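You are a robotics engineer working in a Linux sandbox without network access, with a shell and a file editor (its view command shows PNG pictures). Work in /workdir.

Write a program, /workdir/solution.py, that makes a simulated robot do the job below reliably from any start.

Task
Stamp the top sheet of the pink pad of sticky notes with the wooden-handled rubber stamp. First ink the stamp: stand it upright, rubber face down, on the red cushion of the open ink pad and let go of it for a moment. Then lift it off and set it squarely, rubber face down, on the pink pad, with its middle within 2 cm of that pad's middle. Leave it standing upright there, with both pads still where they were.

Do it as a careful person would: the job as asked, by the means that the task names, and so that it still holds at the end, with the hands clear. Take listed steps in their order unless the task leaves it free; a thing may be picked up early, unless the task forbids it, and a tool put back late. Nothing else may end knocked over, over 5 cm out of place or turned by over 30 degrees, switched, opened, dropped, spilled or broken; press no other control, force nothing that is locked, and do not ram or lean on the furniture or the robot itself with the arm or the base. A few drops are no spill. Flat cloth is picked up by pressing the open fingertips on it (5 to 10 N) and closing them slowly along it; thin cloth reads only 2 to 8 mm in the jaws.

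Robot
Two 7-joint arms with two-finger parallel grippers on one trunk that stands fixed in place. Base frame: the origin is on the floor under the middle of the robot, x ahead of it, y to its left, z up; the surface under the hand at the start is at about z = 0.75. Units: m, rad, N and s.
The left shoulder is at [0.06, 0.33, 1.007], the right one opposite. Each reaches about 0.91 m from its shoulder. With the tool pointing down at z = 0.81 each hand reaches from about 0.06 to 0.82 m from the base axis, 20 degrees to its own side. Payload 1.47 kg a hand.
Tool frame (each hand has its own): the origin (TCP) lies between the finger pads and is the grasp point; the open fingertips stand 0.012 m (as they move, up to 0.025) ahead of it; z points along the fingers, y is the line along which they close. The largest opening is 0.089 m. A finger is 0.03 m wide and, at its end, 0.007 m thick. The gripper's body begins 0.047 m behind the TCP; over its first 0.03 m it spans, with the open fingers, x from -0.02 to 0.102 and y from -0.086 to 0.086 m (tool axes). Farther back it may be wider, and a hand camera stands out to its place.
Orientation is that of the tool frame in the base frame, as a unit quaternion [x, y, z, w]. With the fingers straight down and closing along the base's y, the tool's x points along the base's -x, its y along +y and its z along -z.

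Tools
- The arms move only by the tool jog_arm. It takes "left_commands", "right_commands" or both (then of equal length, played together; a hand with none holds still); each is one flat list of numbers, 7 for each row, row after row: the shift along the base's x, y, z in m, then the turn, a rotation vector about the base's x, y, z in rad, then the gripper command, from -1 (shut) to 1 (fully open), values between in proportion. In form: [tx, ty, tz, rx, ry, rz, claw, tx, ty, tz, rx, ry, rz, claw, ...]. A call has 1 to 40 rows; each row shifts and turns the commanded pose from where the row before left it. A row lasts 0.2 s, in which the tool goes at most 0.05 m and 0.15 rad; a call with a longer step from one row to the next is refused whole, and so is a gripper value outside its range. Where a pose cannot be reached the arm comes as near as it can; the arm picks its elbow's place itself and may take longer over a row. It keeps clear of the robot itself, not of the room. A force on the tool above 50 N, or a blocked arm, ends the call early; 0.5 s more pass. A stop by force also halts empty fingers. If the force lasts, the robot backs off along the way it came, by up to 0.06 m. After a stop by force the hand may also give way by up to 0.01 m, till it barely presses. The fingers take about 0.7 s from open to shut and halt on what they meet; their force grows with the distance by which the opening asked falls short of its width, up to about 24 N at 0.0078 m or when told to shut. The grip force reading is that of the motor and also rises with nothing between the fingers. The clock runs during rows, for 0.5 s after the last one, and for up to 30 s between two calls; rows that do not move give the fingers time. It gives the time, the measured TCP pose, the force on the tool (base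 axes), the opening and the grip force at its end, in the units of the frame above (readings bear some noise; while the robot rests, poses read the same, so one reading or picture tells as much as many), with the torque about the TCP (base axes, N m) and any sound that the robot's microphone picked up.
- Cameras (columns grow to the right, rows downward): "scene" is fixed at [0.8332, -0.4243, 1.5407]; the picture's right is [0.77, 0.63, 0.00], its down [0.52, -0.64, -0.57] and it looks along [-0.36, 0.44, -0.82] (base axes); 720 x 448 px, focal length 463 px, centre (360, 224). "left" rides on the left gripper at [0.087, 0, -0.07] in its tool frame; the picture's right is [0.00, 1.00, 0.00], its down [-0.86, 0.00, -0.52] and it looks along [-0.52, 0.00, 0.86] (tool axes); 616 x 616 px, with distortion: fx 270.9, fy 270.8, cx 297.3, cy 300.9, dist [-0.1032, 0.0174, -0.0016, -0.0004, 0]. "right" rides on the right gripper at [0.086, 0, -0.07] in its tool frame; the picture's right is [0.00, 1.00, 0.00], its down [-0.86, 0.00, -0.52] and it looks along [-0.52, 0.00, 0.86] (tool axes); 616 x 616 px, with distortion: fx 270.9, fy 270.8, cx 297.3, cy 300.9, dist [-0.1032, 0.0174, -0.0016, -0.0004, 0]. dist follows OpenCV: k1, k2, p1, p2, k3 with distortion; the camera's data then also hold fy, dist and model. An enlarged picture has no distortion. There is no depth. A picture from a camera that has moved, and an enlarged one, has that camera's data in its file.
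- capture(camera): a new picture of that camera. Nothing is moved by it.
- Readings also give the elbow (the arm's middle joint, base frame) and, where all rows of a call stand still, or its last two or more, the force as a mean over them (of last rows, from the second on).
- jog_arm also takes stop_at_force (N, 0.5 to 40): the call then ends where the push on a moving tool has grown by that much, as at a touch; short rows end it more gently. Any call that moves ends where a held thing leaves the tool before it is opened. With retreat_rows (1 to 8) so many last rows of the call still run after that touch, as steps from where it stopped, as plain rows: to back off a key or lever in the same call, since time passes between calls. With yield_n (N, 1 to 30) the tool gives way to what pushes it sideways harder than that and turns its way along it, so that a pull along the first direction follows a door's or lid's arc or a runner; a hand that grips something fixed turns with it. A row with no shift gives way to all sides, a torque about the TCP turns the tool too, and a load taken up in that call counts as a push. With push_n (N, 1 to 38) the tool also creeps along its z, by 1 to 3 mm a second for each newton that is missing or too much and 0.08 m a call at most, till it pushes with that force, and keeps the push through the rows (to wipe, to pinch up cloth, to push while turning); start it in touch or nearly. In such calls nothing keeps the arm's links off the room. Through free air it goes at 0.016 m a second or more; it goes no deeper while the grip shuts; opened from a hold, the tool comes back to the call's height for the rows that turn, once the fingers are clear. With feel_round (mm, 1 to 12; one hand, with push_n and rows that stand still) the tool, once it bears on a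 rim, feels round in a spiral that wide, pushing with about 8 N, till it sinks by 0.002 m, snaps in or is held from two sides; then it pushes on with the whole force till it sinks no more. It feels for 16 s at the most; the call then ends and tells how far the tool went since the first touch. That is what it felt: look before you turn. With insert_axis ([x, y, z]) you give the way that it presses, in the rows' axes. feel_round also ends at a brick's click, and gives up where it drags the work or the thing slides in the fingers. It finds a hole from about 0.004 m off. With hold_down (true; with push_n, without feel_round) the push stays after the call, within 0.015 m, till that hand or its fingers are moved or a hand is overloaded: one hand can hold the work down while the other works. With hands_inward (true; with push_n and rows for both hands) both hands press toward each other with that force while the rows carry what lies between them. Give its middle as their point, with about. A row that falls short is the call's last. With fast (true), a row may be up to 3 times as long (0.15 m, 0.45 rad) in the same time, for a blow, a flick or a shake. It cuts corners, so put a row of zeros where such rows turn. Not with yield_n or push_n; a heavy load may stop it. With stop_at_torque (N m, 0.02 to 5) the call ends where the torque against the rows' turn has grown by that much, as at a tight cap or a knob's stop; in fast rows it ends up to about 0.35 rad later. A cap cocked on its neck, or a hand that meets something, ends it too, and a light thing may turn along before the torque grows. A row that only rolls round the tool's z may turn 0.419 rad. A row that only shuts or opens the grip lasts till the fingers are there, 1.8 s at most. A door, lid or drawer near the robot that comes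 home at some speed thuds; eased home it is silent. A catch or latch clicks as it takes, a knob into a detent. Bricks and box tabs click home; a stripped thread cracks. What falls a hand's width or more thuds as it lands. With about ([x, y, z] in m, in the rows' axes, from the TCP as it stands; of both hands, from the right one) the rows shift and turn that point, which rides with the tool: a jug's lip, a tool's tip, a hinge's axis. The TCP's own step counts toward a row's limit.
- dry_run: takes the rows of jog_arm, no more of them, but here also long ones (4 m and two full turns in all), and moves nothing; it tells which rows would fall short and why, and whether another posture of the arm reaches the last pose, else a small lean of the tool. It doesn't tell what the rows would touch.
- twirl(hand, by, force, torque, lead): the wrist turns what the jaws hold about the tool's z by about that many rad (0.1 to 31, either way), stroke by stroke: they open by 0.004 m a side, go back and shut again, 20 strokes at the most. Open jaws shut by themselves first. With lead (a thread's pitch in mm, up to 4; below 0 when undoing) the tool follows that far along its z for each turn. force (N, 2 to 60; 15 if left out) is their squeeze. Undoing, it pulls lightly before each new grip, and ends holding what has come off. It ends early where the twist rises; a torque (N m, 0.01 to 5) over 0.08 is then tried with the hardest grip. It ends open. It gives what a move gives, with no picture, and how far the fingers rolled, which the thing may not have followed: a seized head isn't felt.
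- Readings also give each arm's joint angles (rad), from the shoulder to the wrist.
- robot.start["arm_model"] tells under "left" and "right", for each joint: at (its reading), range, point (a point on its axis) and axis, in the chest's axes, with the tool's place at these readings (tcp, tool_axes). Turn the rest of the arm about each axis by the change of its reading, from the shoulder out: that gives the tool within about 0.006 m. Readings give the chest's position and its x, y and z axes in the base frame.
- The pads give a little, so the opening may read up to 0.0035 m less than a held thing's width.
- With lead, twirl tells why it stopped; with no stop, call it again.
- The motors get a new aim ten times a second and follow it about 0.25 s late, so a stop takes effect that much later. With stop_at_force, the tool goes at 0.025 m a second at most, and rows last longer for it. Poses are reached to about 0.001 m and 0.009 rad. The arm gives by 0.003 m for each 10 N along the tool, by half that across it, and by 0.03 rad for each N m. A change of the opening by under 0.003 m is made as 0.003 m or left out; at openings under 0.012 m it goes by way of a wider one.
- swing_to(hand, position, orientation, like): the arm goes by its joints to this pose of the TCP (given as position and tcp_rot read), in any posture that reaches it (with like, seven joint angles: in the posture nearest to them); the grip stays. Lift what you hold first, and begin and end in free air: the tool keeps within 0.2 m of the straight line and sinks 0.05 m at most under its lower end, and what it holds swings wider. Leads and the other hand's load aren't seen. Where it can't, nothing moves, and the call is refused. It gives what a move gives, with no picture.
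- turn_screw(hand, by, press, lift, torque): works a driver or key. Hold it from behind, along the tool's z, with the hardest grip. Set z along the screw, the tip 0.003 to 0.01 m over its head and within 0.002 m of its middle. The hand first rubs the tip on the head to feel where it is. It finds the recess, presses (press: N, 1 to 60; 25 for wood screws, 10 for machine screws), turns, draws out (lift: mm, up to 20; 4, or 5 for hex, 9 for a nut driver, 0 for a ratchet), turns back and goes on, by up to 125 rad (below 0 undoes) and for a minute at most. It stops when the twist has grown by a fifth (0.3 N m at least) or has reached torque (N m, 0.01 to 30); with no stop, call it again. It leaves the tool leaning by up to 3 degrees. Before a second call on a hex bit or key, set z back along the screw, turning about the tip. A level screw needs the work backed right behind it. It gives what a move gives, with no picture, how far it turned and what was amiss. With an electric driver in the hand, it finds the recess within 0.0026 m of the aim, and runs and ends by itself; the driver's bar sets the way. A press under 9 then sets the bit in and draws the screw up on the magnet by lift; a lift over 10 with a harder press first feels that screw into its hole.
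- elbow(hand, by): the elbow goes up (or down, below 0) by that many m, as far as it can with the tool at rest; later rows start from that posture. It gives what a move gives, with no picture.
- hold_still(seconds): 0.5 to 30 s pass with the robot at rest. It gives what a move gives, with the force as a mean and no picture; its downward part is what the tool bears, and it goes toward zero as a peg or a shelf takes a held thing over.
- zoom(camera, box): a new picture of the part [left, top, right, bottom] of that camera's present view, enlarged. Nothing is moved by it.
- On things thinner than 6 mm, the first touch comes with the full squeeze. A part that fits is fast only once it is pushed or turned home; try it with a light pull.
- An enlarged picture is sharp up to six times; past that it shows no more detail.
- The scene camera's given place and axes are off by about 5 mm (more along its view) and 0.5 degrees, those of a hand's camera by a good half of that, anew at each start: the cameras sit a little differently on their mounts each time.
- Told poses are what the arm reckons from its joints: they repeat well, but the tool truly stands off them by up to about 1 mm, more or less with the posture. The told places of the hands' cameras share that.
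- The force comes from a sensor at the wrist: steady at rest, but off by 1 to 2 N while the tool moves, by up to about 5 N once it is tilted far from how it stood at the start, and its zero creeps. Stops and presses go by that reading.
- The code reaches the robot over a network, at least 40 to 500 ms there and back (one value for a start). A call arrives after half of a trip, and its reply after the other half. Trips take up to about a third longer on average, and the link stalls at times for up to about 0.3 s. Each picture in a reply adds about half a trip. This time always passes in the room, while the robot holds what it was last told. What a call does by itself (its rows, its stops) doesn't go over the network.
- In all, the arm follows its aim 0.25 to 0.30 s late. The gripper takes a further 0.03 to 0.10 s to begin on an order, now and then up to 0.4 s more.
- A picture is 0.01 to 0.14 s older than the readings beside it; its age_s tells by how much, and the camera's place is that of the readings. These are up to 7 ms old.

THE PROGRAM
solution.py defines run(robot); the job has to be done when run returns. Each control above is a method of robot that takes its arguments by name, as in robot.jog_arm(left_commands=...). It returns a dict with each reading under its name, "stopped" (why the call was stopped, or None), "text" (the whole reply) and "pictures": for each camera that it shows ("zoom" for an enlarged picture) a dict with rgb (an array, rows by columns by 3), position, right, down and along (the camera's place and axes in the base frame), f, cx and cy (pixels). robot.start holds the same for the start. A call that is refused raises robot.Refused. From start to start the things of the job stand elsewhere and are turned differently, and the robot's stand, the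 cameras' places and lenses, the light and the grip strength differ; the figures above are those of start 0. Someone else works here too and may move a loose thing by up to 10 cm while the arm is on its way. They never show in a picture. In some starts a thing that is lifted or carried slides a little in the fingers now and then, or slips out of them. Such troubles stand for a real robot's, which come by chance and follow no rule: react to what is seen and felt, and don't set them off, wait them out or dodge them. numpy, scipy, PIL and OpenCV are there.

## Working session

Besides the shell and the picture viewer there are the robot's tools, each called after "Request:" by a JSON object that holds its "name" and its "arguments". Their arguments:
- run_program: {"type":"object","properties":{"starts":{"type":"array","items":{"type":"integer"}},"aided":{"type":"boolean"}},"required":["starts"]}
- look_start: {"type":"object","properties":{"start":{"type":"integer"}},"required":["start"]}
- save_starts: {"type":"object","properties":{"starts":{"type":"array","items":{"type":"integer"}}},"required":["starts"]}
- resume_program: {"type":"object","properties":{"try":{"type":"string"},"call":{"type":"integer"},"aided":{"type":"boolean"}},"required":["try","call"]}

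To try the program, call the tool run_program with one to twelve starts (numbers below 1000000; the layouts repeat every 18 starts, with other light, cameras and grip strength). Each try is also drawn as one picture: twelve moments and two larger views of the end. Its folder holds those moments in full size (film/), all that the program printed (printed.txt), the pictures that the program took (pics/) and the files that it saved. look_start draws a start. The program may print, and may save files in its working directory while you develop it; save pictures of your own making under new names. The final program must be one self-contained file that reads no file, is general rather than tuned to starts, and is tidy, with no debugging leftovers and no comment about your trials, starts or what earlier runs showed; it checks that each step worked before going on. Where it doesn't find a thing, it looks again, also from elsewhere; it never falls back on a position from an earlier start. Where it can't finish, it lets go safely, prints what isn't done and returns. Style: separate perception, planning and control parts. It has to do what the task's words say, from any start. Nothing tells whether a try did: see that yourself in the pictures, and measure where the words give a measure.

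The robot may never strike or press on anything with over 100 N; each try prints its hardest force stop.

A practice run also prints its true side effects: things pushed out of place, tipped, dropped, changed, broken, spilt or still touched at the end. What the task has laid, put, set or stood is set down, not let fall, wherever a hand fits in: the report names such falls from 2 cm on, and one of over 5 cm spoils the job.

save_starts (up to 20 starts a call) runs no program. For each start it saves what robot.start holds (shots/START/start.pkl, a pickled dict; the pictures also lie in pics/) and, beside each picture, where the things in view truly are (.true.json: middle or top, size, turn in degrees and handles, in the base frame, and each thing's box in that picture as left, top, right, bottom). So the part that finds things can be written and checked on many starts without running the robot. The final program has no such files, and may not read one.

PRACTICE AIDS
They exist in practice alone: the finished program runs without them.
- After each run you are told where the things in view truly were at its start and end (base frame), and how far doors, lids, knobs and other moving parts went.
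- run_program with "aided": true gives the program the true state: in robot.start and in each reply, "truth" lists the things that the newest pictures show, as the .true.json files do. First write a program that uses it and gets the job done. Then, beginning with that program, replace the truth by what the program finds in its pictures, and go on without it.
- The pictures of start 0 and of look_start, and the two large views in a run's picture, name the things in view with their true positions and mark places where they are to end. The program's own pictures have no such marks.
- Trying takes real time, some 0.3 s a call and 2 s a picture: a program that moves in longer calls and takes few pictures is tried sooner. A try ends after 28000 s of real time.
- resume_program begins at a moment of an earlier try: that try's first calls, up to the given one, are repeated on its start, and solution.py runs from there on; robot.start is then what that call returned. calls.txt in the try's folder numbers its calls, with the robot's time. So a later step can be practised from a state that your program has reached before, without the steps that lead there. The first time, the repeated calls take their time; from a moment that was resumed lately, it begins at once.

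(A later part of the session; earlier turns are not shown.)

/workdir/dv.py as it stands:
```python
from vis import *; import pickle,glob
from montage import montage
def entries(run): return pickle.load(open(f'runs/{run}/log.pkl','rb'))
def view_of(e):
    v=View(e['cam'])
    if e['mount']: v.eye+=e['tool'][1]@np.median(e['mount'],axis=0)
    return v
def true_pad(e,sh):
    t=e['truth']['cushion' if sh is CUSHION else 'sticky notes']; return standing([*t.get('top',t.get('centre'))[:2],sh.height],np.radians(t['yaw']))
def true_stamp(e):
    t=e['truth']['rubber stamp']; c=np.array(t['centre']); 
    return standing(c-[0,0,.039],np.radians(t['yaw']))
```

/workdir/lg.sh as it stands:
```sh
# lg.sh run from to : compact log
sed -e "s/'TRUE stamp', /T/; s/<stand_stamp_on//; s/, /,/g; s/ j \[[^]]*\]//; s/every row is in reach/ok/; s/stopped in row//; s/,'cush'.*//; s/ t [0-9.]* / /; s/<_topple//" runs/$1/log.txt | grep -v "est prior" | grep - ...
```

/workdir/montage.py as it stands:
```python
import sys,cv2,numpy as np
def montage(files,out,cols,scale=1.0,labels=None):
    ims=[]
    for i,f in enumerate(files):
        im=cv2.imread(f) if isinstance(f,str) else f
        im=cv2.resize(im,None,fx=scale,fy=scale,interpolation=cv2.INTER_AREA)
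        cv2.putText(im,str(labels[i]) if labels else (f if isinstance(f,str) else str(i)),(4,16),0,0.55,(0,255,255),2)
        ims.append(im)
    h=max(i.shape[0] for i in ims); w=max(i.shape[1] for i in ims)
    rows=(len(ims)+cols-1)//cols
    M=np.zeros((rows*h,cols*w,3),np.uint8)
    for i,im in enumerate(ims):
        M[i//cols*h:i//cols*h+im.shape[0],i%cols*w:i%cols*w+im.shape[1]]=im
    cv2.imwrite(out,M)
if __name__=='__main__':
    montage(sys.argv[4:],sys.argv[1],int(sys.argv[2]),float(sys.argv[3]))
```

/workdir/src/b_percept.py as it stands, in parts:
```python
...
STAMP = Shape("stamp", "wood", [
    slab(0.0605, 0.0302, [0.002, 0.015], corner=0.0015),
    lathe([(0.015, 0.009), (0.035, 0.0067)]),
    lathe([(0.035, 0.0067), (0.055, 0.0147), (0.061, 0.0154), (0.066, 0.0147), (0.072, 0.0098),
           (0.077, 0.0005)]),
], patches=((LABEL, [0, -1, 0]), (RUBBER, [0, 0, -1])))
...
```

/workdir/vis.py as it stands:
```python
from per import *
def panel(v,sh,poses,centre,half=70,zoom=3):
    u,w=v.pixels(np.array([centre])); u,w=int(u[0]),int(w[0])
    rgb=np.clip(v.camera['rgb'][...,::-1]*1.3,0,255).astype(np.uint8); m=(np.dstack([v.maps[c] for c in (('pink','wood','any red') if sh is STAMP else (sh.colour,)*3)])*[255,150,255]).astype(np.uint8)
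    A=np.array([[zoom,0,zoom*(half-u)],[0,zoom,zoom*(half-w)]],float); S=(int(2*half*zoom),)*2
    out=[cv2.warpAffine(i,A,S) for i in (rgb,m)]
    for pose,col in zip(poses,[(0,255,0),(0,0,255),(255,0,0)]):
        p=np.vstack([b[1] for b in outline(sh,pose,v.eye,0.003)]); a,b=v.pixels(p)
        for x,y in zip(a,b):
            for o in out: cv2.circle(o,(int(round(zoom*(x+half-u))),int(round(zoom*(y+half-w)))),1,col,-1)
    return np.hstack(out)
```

Request:
{"name": "run_program", "arguments": {"starts": [4,5,6,7,9,10,11,12,13,14], "aided": true}}

```text
start 4: the program ran to its end; ended at 106 s after 65 calls; force stops 0; side effects: none; picture: runs/012_start4/film.png
truly, at the start (base frame, m): rubber stamp middle [0.762, -0.101, 0.789], turned -85.0 degrees; ink pad top [0.559, 0.093, 0.764], turned 124.0 degrees; sticky notes middle [0.573, -0.458, 0.755], turned -46.0 degrees; ink pad middle [0.529, 0.073, 0.758], turned 124.0 degrees; marker pen middle [0.515, -0.25, 0.759], turned -86.0 degrees; order card middle [0.718, 0.115, 0.75], its own corners [[0.685, 0.181, 0.75], [0.676, 0.054, 0.75], [0.751, 0.049, 0.75], [0.76, 0.176, 0.75]], 100% lying open
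truly, at the end (base frame, m): rubber stamp middle [0.569, -0.455, 0.799], turned 44.0 degrees; ink pad top [0.559, 0.093, 0.764], turned 123.0 degrees; sticky notes middle [0.573, -0.458, 0.755], turned -46.0 degrees; marker pen middle [0.515, -0.25, 0.759], turned -86.0 degrees
Trying again: laid
Done: the inked stamp stands on the pink pad.

start 5: the program ran to its end; ended at 308 s after 181 calls; force stops 0; side effects: none; picture: runs/012_start5/film.png
truly, at the start (base frame, m): rubber stamp middle [0.558, -0.025, 0.789], turned -85.0 degrees; ink pad top [0.722, -0.057, 0.764], turned -75.0 degrees; sticky notes middle [0.66, -0.431, 0.755], turned 155.0 degrees; marker pen middle [0.515, -0.272, 0.759], turned -86.0 degrees
truly, at the end (base frame, m): rubber stamp middle [0.664, -0.434, 0.799], turned 154.0 degrees; ink pad top [0.725, -0.061, 0.764], turned -73.0 degrees; sticky notes middle [0.66, -0.431, 0.755], turned 155.0 degrees; marker pen middle [0.515, -0.272, 0.759], turned -86.0 degrees; red gift bag middle [0.788, -0.864, 0.883]
Trying again: laid
Trying again: the fallen stamp needs another grip
Trying again: the knob is not between the fingers
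Trying again: the knob is not between the fingers
Trying again: the fingers met something on their way to the knob
Trying again: the fallen stamp needs another grip
Trying again: the fallen stamp needs another grip
Done: the inked stamp stands on the pink pad.

start 6: the program ran to its end; ended at 212 s after 120 calls; force stops 0; side effects: none; picture: runs/012_start6/film.png
truly, at the start (base frame, m): rubber stamp middle [0.626, -0.057, 0.789], turned -85.0 degrees; ink pad top [0.597, 0.079, 0.764], turned 64.0 degrees; sticky notes middle [0.697, -0.415, 0.755], turned 155.0 degrees; ink pad middle [0.564, 0.095, 0.758], turned 64.0 degrees; marker pen middle [0.565, -0.171, 0.759], turned -86.0 degrees; order card middle [0.768, 0.115, 0.75], its own corners [[0.735, 0.181, 0.75], [0.726, 0.054, 0.75], [0.801, 0.049, 0.75], [0.81, 0.176, 0.75]], 100% lying open
truly, at the end (base frame, m): rubber stamp middle [0.697, -0.415, 0.799], turned -115.0 degrees; ink pad top [0.597, 0.079, 0.764], turned 64.0 degrees; sticky notes middle [0.697, -0.415, 0.755], turned 155.0 degrees; marker pen middle [0.565, -0.171, 0.759], turned -86.0 degrees
Trying again: laid
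Trying again: the knob is not between the fingers
Trying again: the fallen stamp needs another grip
Trying again: the fingers met something on their way to the knob
Done: the inked stamp stands on the pink pad.

start 7: the program ran to its end; ended at 110 s after 65 calls; force stops 0; side effects: none; picture: runs/012_start7/film.png
truly, at the start (base frame, m): rubber stamp middle [0.647, 0.09, 0.789], turned -85.0 degrees; ink pad top [0.432, 0.132, 0.764], turned -90.0 degrees; sticky notes middle [0.74, -0.031, 0.755], turned 143.0 degrees; marker pen middle [0.408, -0.12, 0.759], turned -86.0 degrees; ink pad middle [0.468, 0.132, 0.758], turned -90.0 degrees
truly, at the end (base frame, m): rubber stamp middle [0.739, -0.033, 0.799], turned 53.0 degrees; ink pad top [0.416, 0.134, 0.764], turned -93.0 degrees; sticky notes middle [0.74, -0.031, 0.755], turned 143.0 degrees; order card middle [0.768, 0.115, 0.75], its own corners [[0.735, 0.181, 0.75], [0.726, 0.054, 0.75], [0.801, 0.049, 0.75], [0.81, 0.176, 0.75]], 100% lying open; marker pen middle [0.408, -0.12, 0.759], turned -86.0 degrees; ink pad middle [0.452, 0.132, 0.758], turned -93.0 degrees
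Trying again: laid
Done: the inked stamp stands on the pink pad.

start 9: the program ran to its end; ended at 103 s after 63 calls; force stops 0; side effects: none; picture: runs/012_start9/film.png
truly, at the start (base frame, m): rubber stamp middle [0.407, 0.015, 0.789], turned -85.0 degrees; ink pad top [0.609, -0.012, 0.764], turned 51.0 degrees; sticky notes middle [0.59, -0.279, 0.755], turned 130.0 degrees; ink pad middle [0.581, 0.011, 0.758], turned 51.0 degrees; marker pen middle [0.372, -0.12, 0.759], turned -86.0 degrees; order card middle [0.768, 0.115, 0.75], its own corners [[0.735, 0.181, 0.75], [0.726, 0.054, 0.75], [0.801, 0.049, 0.75], [0.81, 0.176, 0.75]], 100% lying open
truly, at the end (base frame, m): rubber stamp middle [0.593, -0.281, 0.799], turned -140.0 degrees; ink pad top [0.609, -0.012, 0.764], turned 51.0 degrees; sticky notes middle [0.59, -0.279, 0.755], turned 130.0 degrees; marker pen middle [0.372, -0.12, 0.759], turned -86.0 degrees; ink pad middle [0.581, 0.011, 0.758], turned 51.0 degrees
Trying again: laid
Done: the inked stamp stands on the pink pad.

start 10: the program ran to its end; ended at 195 s after 104 calls; force stops 0; side effects: none; picture: runs/012_start10/film.png
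truly, at the start (base frame, m): rubber stamp middle [0.525, -0.156, 0.789], turned -85.0 degrees; ink pad top [0.752, -0.089, 0.764], turned 152.0 degrees; sticky notes middle [0.732, -0.31, 0.755], turned 176.0 degrees; marker pen middle [0.515, -0.297, 0.759], turned -86.0 degrees; order card middle [0.718, 0.115, 0.75], its own corners [[0.685, 0.181, 0.75], [0.676, 0.054, 0.75], [0.751, 0.049, 0.75], [0.76, 0.176, 0.75]], 100% lying open; ink pad middle [0.735, -0.121, 0.758], turned 152.0 degrees
truly, at the end (base frame, m): rubber stamp middle [0.733, -0.31, 0.799], turned 179.0 degrees; ink pad top [0.752, -0.086, 0.764], turned 152.0 degrees; sticky notes middle [0.732, -0.31, 0.755], turned 176.0 degrees; ink pad middle [0.735, -0.118, 0.758], turned 152.0 degrees; marker pen middle [0.515, -0.297, 0.759], turned -86.0 degrees; order card middle [0.718, 0.115, 0.75], its own corners [[0.685, 0.181, 0.75], [0.676, 0.054, 0.75], [0.751, 0.049, 0.75], [0.76, 0.176, 0.75]], 100% lying open
Trying again: laid
Trying again: the fallen stamp needs another grip
Trying again: the stamp is not where it was seen
Done: the inked stamp stands on the pink pad.

start 11: the program ran to its end; ended at 84 s after 54 calls; force stops 0; side effects: none; picture: runs/012_start11/film.png
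truly, at the start (base frame, m): rubber stamp middle [0.62, -0.12, 0.789], turned -85.0 degrees; ink pad top [0.508, 0.199, 0.764], turned -173.0 degrees; sticky notes middle [0.587, -0.221, 0.755], turned 113.0 degrees; ink pad middle [0.513, 0.163, 0.758], turned -173.0 degrees; marker pen middle [0.465, -0.124, 0.759], turned -86.0 degrees; order card middle [0.668, 0.165, 0.75], its own corners [[0.635, 0.231, 0.75], [0.626, 0.104, 0.75], [0.701, 0.099, 0.75], [0.71, 0.226, 0.75]], 100% lying open
truly, at the end (base frame, m): rubber stamp middle [0.587, -0.218, 0.799], turned 22.0 degrees; ink pad top [0.508, 0.199, 0.764], turned -173.0 degrees; sticky notes middle [0.587, -0.221, 0.755], turned 113.0 degrees; marker pen middle [0.465, -0.124, 0.759], turned -86.0 degrees; ink pad middle [0.513, 0.163, 0.758], turned -173.0 degrees
laying no hand reaches both the stamp and the pink pad
Trying again: laid
Done: the inked stamp stands on the pink pad.

start 12: the program ran to its end; ended at 117 s after 65 calls; force stops 0; side effects: none; picture: runs/012_start12/film.png
truly, at the start (base frame, m): rubber stamp middle [0.632, -0.228, 0.789], turned -85.0 degrees; ink pad top [0.553, 0.136, 0.764], turned -57.0 degrees; sticky notes middle [0.677, -0.07, 0.755], turned -99.0 degrees; ink pad middle [0.583, 0.156, 0.758], turned -57.0 degrees; marker pen middle [0.515, -0.192, 0.759], turned -86.0 degrees; order card middle [0.718, 0.165, 0.75], its own corners [[0.685, 0.231, 0.75], [0.676, 0.104, 0.75], [0.751, 0.099, 0.75], [0.76, 0.226, 0.75]], 100% lying open
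truly, at the end (base frame, m): rubber stamp middle [0.678, -0.067, 0.799], turned -10.0 degrees; ink pad top [0.553, 0.136, 0.764], turned -57.0 degrees; sticky notes middle [0.677, -0.07, 0.755], turned -99.0 degrees; marker pen middle [0.515, -0.192, 0.759], turned -86.0 degrees; ink pad middle [0.583, 0.156, 0.758], turned -57.0 degrees; order card middle [0.718, 0.165, 0.75], its own corners [[0.685, 0.231, 0.75], [0.676, 0.104, 0.75], [0.751, 0.099, 0.75], [0.76, 0.226, 0.75]], 100% lying open
Trying again: laid
Done: the inked stamp stands on the pink pad.

start 13: the program ran to its end; ended at 173 s after 93 calls; force stops 0; side effects: none; picture: runs/012_start13/film.png
truly, at the start (base frame, m): rubber stamp middle [0.513, -0.055, 0.789], turned -85.0 degrees; ink pad top [0.601, 0.059, 0.764], turned 9.0 degrees; sticky notes middle [0.689, -0.281, 0.755], turned 52.0 degrees; ink pad middle [0.595, 0.095, 0.758], turned 9.0 degrees; marker pen middle [0.459, -0.07, 0.759], turned -86.0 degrees; order card middle [0.718, 0.165, 0.75], its own corners [[0.685, 0.231, 0.75], [0.676, 0.104, 0.75], [0.751, 0.099, 0.75], [0.76, 0.226, 0.75]], 100% lying open
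truly, at the end (base frame, m): rubber stamp middle [0.686, -0.279, 0.799], turned -127.0 degrees; ink pad top [0.601, 0.059, 0.764], turned 9.0 degrees; sticky notes middle [0.689, -0.281, 0.755], turned 52.0 degrees; marker pen middle [0.459, -0.07, 0.759], turned -86.0 degrees; ink pad middle [0.595, 0.095, 0.758], turned 9.0 degrees
Trying again: laid
Trying again: the fallen stamp needs another grip
Done: the inked stamp stands on the pink pad.

start 14: the program ran to its end; ended at 107 s after 61 calls; force stops 0; side effects: none; picture: runs/012_start14/film.png
truly, at the start (base frame, m): rubber stamp middle [0.668, -0.13, 0.789], turned -85.0 degrees; ink pad top [0.612, 0.13, 0.764], turned 36.0 degrees; sticky notes middle [0.82, -0.125, 0.755], turned -72.0 degrees; ink pad middle [0.59, 0.159, 0.758], turned 36.0 degrees; marker pen middle [0.565, -0.162, 0.759], turned -86.0 degrees; order card middle [0.768, 0.165, 0.75], its own corners [[0.735, 0.231, 0.75], [0.726, 0.104, 0.75], [0.801, 0.099, 0.75], [0.81, 0.226, 0.75]], 100% lying open
truly, at the end (base frame, m): rubber stamp middle [0.815, -0.123, 0.799], turned 18.0 degrees; ink pad top [0.612, 0.13, 0.764], turned 36.0 degrees; sticky notes middle [0.82, -0.125, 0.755], turned -72.0 degrees; marker pen middle [0.565, -0.162, 0.759], turned -86.0 degrees; order card middle [0.768, 0.165, 0.75], its own corners [[0.735, 0.231, 0.75], [0.726, 0.104, 0.75], [0.801, 0.099, 0.75], [0.81, 0.226, 0.75]], 100% lying open; ink pad middle [0.59, 0.159, 0.758], turned 36.0 degrees
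laying stopped in row 23 (right hand): the held thing left the tool; the commanded pose is now the measured one
Trying again: laid
Done: the inked stamp stands on the pink pad.
```

```bash
cd /workdir && cat > brief.sh <<'E'
sh lg.sh $1 1 900 | sed -n '/LAID/,$p' | grep -E "resting|plan|>>>|STOP|capture .* (pick_up|inspect)|REFUSED|short" | awk '/capture .* inspect/{c++; if(c%2==0) next} /plan/{if(p) next} {p=/plan/; print}' | sed 's/ERR \[[^]]*\] [-0-9]* //; s/(right hand): the force on the tool changed.*//; s/  */ /g' | head -${2:-60}
E
python3 summ.py '012_*' | cut -c1-100; sh brief.sh 012_start5; sh brief.sh 012_start6
```

```text
012_start4 set ['2/1°', '5/0°'] held tilt 6 [] ['laid'] [] BIG 
012_start5 set ['0/0°', '5/1°'] held tilt 4 ['cush moved 0.003@38', 'cush moved 0.005@114'] ['laid',
012_start6 set ['5/1°', '0/0°'] held tilt 3 [] ['laid', 'the knob is not between the fingers', 'the 
012_start7 set ['5/4°', '2/0°'] held tilt 4 ['cush moved 0.016@19'] ['laid'] [] BIG 
012_start9 set ['7/2°', '3/0°'] held tilt 8 [] ['laid'] [] BIG 
012_start10 set ['2/2°', '1/3°'] held tilt 6 ['cush moved 0.003@68'] ['laid', 'the fallen stamp need
012_start11 set ['2/1°', '3/1°'] held tilt 0 [] ['laid'] [] BIG ['locate1 stamERR [-2, -7, 2] -1 sco
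012_start12 set ['1/0°', '3/1°'] held tilt 7 [] ['laid'] [] BIG ['prior stamp ERR [-3, -6, 9] -1', '
012_start13 set ['0/0°', '3/1°'] held tilt 4 [] ['laid', 'the fallen stamp needs another grip'] [] B
012_start14 set ['1/2°', '5/0°'] held tilt 6 [] ['laid'] [] BIG ['locate1 ink ERR [-27, 4, 0] -90 sc
>>> Trying again: laid
18 capture right inspect (T[0.615,-0.038,0.766],-137.0,89,[0.63,-0.054,0.766]
 est resting stamp [0.59,-0.01,0.769] yaw 96 tilt 92 knob err [2,0,2] true tilt 89 score 0.63
 plan right heading -60 lean -55->37 wind 1.66->1.62 slack 0.033 0.137 cost 2.31
30 capture right pick_up (T[0.615,-0.038,0.766],-137.0,89,[0.63,-0.054,0.766]
33 jog_a r carry_over<put_aside [0.603,-0.021,0.863] open 0.0 14.7 F [-0.6,0.1,-0.7] STOP 18 (right hand): the held thing left the tool; the commande
>>> Trying again: the fallen stamp needs another grip
38 capture right inspect (T[0.644,-0.046,0.766],-126.0,89,[0.661,-0.059,0.766]
 est resting stamp [0.613,-0.023,0.768] yaw 148 tilt 90 knob err [2,0,2] true tilt 89 score 0.60
 plan right heading -40 lean 15->15 wind 2.02->0.34 slack 0.090 0.078 cost 1.00
50 capture right pick_up (T[0.644,-0.046,0.766],-126.0,89,[0.661,-0.059,0.766]
>>> Trying again: the knob is not between the fingers
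55 capture right inspect (T[0.644,-0.046,0.766],-126.0,89,[0.661,-0.059,0.766]
 est resting stamp [0.614,-0.023,0.767] yaw -176 tilt 89 knob err [2,0,2] true tilt 89 score 0.69
 plan right heading -40 lean 15->15 wind 2.02->0.34 slack 0.090 0.078 cost 1.02
67 capture right pick_up (T[0.644,-0.046,0.766],-126.0,89,[0.661,-0.059,0.766]
>>> Trying again: the knob is not between the fingers
72 capture right inspect (T[0.644,-0.046,0.766],-126.0,89,[0.661,-0.059,0.766]
 est resting stamp [0.614,-0.023,0.769] yaw -13 tilt 91 knob err [2,0,2] true tilt 89 score 0.66
 plan right heading -40 lean 15->15 wind 2.02->0.34 slack 0.090 0.077 cost 0.98
83 jog_a r pick_up [0.664,-0.054,0.79] open 0.0519 0.6 F [-0.1,0.4,1.1] STOP 18 
>>> Trying again: the fingers met something on their way to the knob
88 capture right inspect (T[0.644,-0.046,0.766],-126.0,89,[0.661,-0.059,0.766]
 est resting stamp [0.614,-0.024,0.766] yaw -163 tilt 85 knob err [2,0,5] true tilt 89 score 0.72
 plan right heading -20 lean 10->10 wind 2.37->0.68 slack 0.095 0.107 cost 0.87
100 capture right pick_up (T[0.644,-0.046,0.766],-126.0,89,[0.661,-0.059,0.766]
104 jog_a r put_aside [0.626,-0.176,0.789] open 0.0304 23.5 F [-0.1,0.1,-0.8] STOP 11 
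106 jog_a r put_aside [0.627,-0.176,0.789] open 0.0304 24.0 F [0.2,-0.3,0.4] STOP 2 
>>> Trying again: the fallen stamp needs another grip
114 capture right inspect (T[0.639,-0.159,0.766],147.0,89,[0.627,-0.177,0.766]
 est resting stamp [0.661,-0.126,0.766] yaw 64 tilt 89 knob err [0,0,1] true tilt 89 score 0.62
 plan right heading -130 lean -65->24 wind 0.62->0.84 slack 0.268 0.093 cost 0.72
126 capture right pick_up (T[0.639,-0.159,0.766],147.0,89,[0.627,-0.177,0.766]
130 jog_a r put_aside [0.604,-0.167,0.826] open 0.0313 24.3 F [-0.3,0.2,-0.3] STOP 10 
>>> Trying again: the fallen stamp needs another grip
137 capture right inspect (T[0.604,-0.177,0.789],-175.0,0,[0.604,-0.177,0.811]
 est resting stamp [0.605,-0.176,0.751] yaw -176 tilt 0 knob err [1,1,1] true tilt 0 score 0.75
 plan right heading 140 lean 15->15 wind -0.97->-2.44 slack 0.116 0.051 cost 0.65
148 capture right pick_up (T[0.604,-0.177,0.789],-175.0,0,[0.604,-0.177,0.811]
155 jog_a r put_on [0.726,-0.06,0.83] open 0.0307 24.1 F [0.2,-0.5,0.1] STOP 8 
 plan right heading 60 lean 15->15 wind -2.48->-1.09 slack 0.051 0.079 cost 0.45
168 capture right pick_up (T[0.725,-0.061,0.803],107.0,0,[0.725,-0.061,0.825]
175 jog_a r put_on [0.664,-0.429,0.825] open 0.0307 23.9 F [0.5,0.4,0.7] STOP 8 
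>>> Done: the inked stamp stands on the pink pad.
>>> Trying again: laid
18 capture right inspect (T[0.64,0.053,0.772],-123.0,107,[0.658,0.041,0.765]
 est resting stamp [0.609,0.075,0.777] yaw -119 tilt 102 knob err [1,1,-1] true tilt 107 score 0.55
 plan right heading -30 lean 15->15 wind 2.06->0.66 slack 0.048 0.064 cost 0.89
30 capture right pick_up (T[0.64,0.053,0.772],-123.0,107,[0.658,0.041,0.765]
>>> Trying again: the knob is not between the fingers
35 capture right inspect (T[0.64,0.053,0.772],-123.0,107,[0.658,0.041,0.765]
 est resting stamp [0.609,0.075,0.776] yaw -117 tilt 102 knob err [1,1,-2] true tilt 107 score 0.60
 plan right heading -20 lean 10->10 wind 2.23->0.83 slack 0.046 0.085 cost 0.93
47 capture right pick_up (T[0.64,0.053,0.772],-123.0,107,[0.658,0.041,0.765]
51 jog_a r put_aside [0.622,-0.098,0.778] open 0.0304 24.2 F [0.0,0.0,0.3] STOP 11 
>>> Trying again: the fallen stamp needs another grip
59 capture right inspect (T[0.637,-0.077,0.766],144.0,89,[0.624,-0.095,0.766]
 est resting stamp [0.66,-0.045,0.763] yaw 118 tilt 87 knob err [1,1,1] true tilt 89 score 0.66
 plan right heading -130 lean -65->22 wind 0.48->2.06 slack 0.257 0.105 cost 0.89
70 jog_a r pick_up [0.614,-0.104,0.78] open 0.0518 0.0 F [-0.5,-0.2,1.1] STOP 22 
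>>> Trying again: the fingers met something on their way to the knob
75 capture right inspect (T[0.637,-0.077,0.766],144.0,89,[0.624,-0.095,0.766]
 est resting stamp [0.66,-0.045,0.762] yaw 130 tilt 87 knob err [0,1,0] true tilt 89 score 0.64
 plan right heading -110 lean -65->21 wind 0.84->-1.05 slack 0.215 0.046 cost 1.32
87 capture right pick_up (T[0.637,-0.077,0.766],144.0,89,[0.624,-0.095,0.766]
94 jog_a r put_on [0.584,0.081,0.835] open 0.0304 24.1 F [-0.2,0.7,0.5] STOP 7 
 plan right heading -50 lean 10->10 wind 1.62->2.39 slack 0.056 0.110 cost 0.04
107 capture right pick_up (T[0.593,0.075,0.803],-115.0,0,[0.593,0.075,0.825]
114 jog_a r put_on [0.695,-0.414,0.823] open 0.0307 24.0 F [-0.4,0.3,0.8] STOP 8 
>>> Done: the inked stamp stands on the pink pad.
```

```bash
cd /workdir && sh lg.sh 012_start5 1 900 | grep -E "^(4[7-9]|50|8[0-4]) " ; sh lg.sh 012_start6 1 900 | grep -E "^(6[5-9]|7[0-1]|8[3-9]) "; cat > t20.py <<'E'
from dv import *; import sys
ims=[];lab=[]
for a in sys.argv[1:]:
    run,n=a.split(':'); e=[e for e in entries(run) if e['n']==int(n)][0]; v=view_of(e); c=np.array(e['truth']['rubber stamp']['handles'][0])
    ims.append(panel(v,STAMP,[],c,200,.75)); lab.append(a)
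montage(ims,'pics/m.png',2,1,lab)
E
python3 t20.py 012_start5:50 012_start5:100 012_start6:30 012_start6:66 012_start6:87 012_start5:30
```

```text
47 jog_a r pick_up [0.644,-0.038,0.863] open 0.0887 0.0 F [-0.1,0.1,-0.7] 
48 jog_a r pick_up [0.644,-0.038,0.863] open 0.0519 0.0 F [0.0,0.3,-0.6] 
49 jog_a r pick_up [0.659,-0.052,0.789] open 0.0519 0.1 F [-0.7,0.1,3.2] 
50 capture right pick_up (T[0.644,-0.046,0.766],-126.0,89,[0.661,-0.059,0.766]
81 jog_a r pick_up [0.646,-0.041,0.863] open 0.0887 0.1 F [0.1,0.0,-0.4] 
82 jog_a r pick_up [0.646,-0.041,0.863] open 0.0519 0.0 F [0.3,-0.2,-0.3] 
83 jog_a r pick_up [0.664,-0.054,0.79] open 0.0519 0.6 F [-0.1,0.4,1.1] STOP  18 (right hand): the force on the tool changed by as much as was asked; 
84 jog_a r free_hand [0.663,-0.055,0.969] open 0.0519 0.1 F [0.0,-0.4,-0.9] 
65 jog_a r hover_over_stamp<pick_up [0.572,-0.157,0.811] open 0.089 0.1 F [0.1,0.1,0.3] 
66 capture right hover_over_stamp<pick_up (T[0.637,-0.077,0.766],144.0,89,[0.624,-0.095,0.766]
68 jog_a r pick_up [0.568,-0.158,0.811] open 0.089 0.0 F [-0.8,-0.2,0.5] 
69 jog_a r pick_up [0.568,-0.158,0.811] open 0.0518 0.1 F [-0.7,0.1,0.5] 
70 jog_a r pick_up [0.614,-0.104,0.78] open 0.0518 0.0 F [-0.5,-0.2,1.1] STOP  22 (right hand): the force on the tool changed by as much as was asked;
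71 jog_a r free_hand [0.614,-0.103,0.97] open 0.0518 0.0 F [-0.3,0.3,0.0] 
84 jog_a r pick_up [0.597,-0.167,0.824] open 0.089 0.1 F [-0.6,0.3,0.6] 
85 jog_a r pick_up [0.597,-0.167,0.824] open 0.0518 0.1 F [-0.8,0.2,0.2] 
86 jog_a r pick_up [0.62,-0.105,0.778] open 0.0518 0.1 F [-0.5,0.2,-0.2] 
87 capture right pick_up (T[0.637,-0.077,0.766],144.0,89,[0.624,-0.095,0.766]
88 jog_a r pick_up [0.62,-0.105,0.778] open 0.0304 23.3 F [-0.4,0.1,0.0] 
89 jog_a r pick_up [0.619,-0.105,0.825] open 0.0304 23.9 F [-0.8,0.0,0.2] 
```

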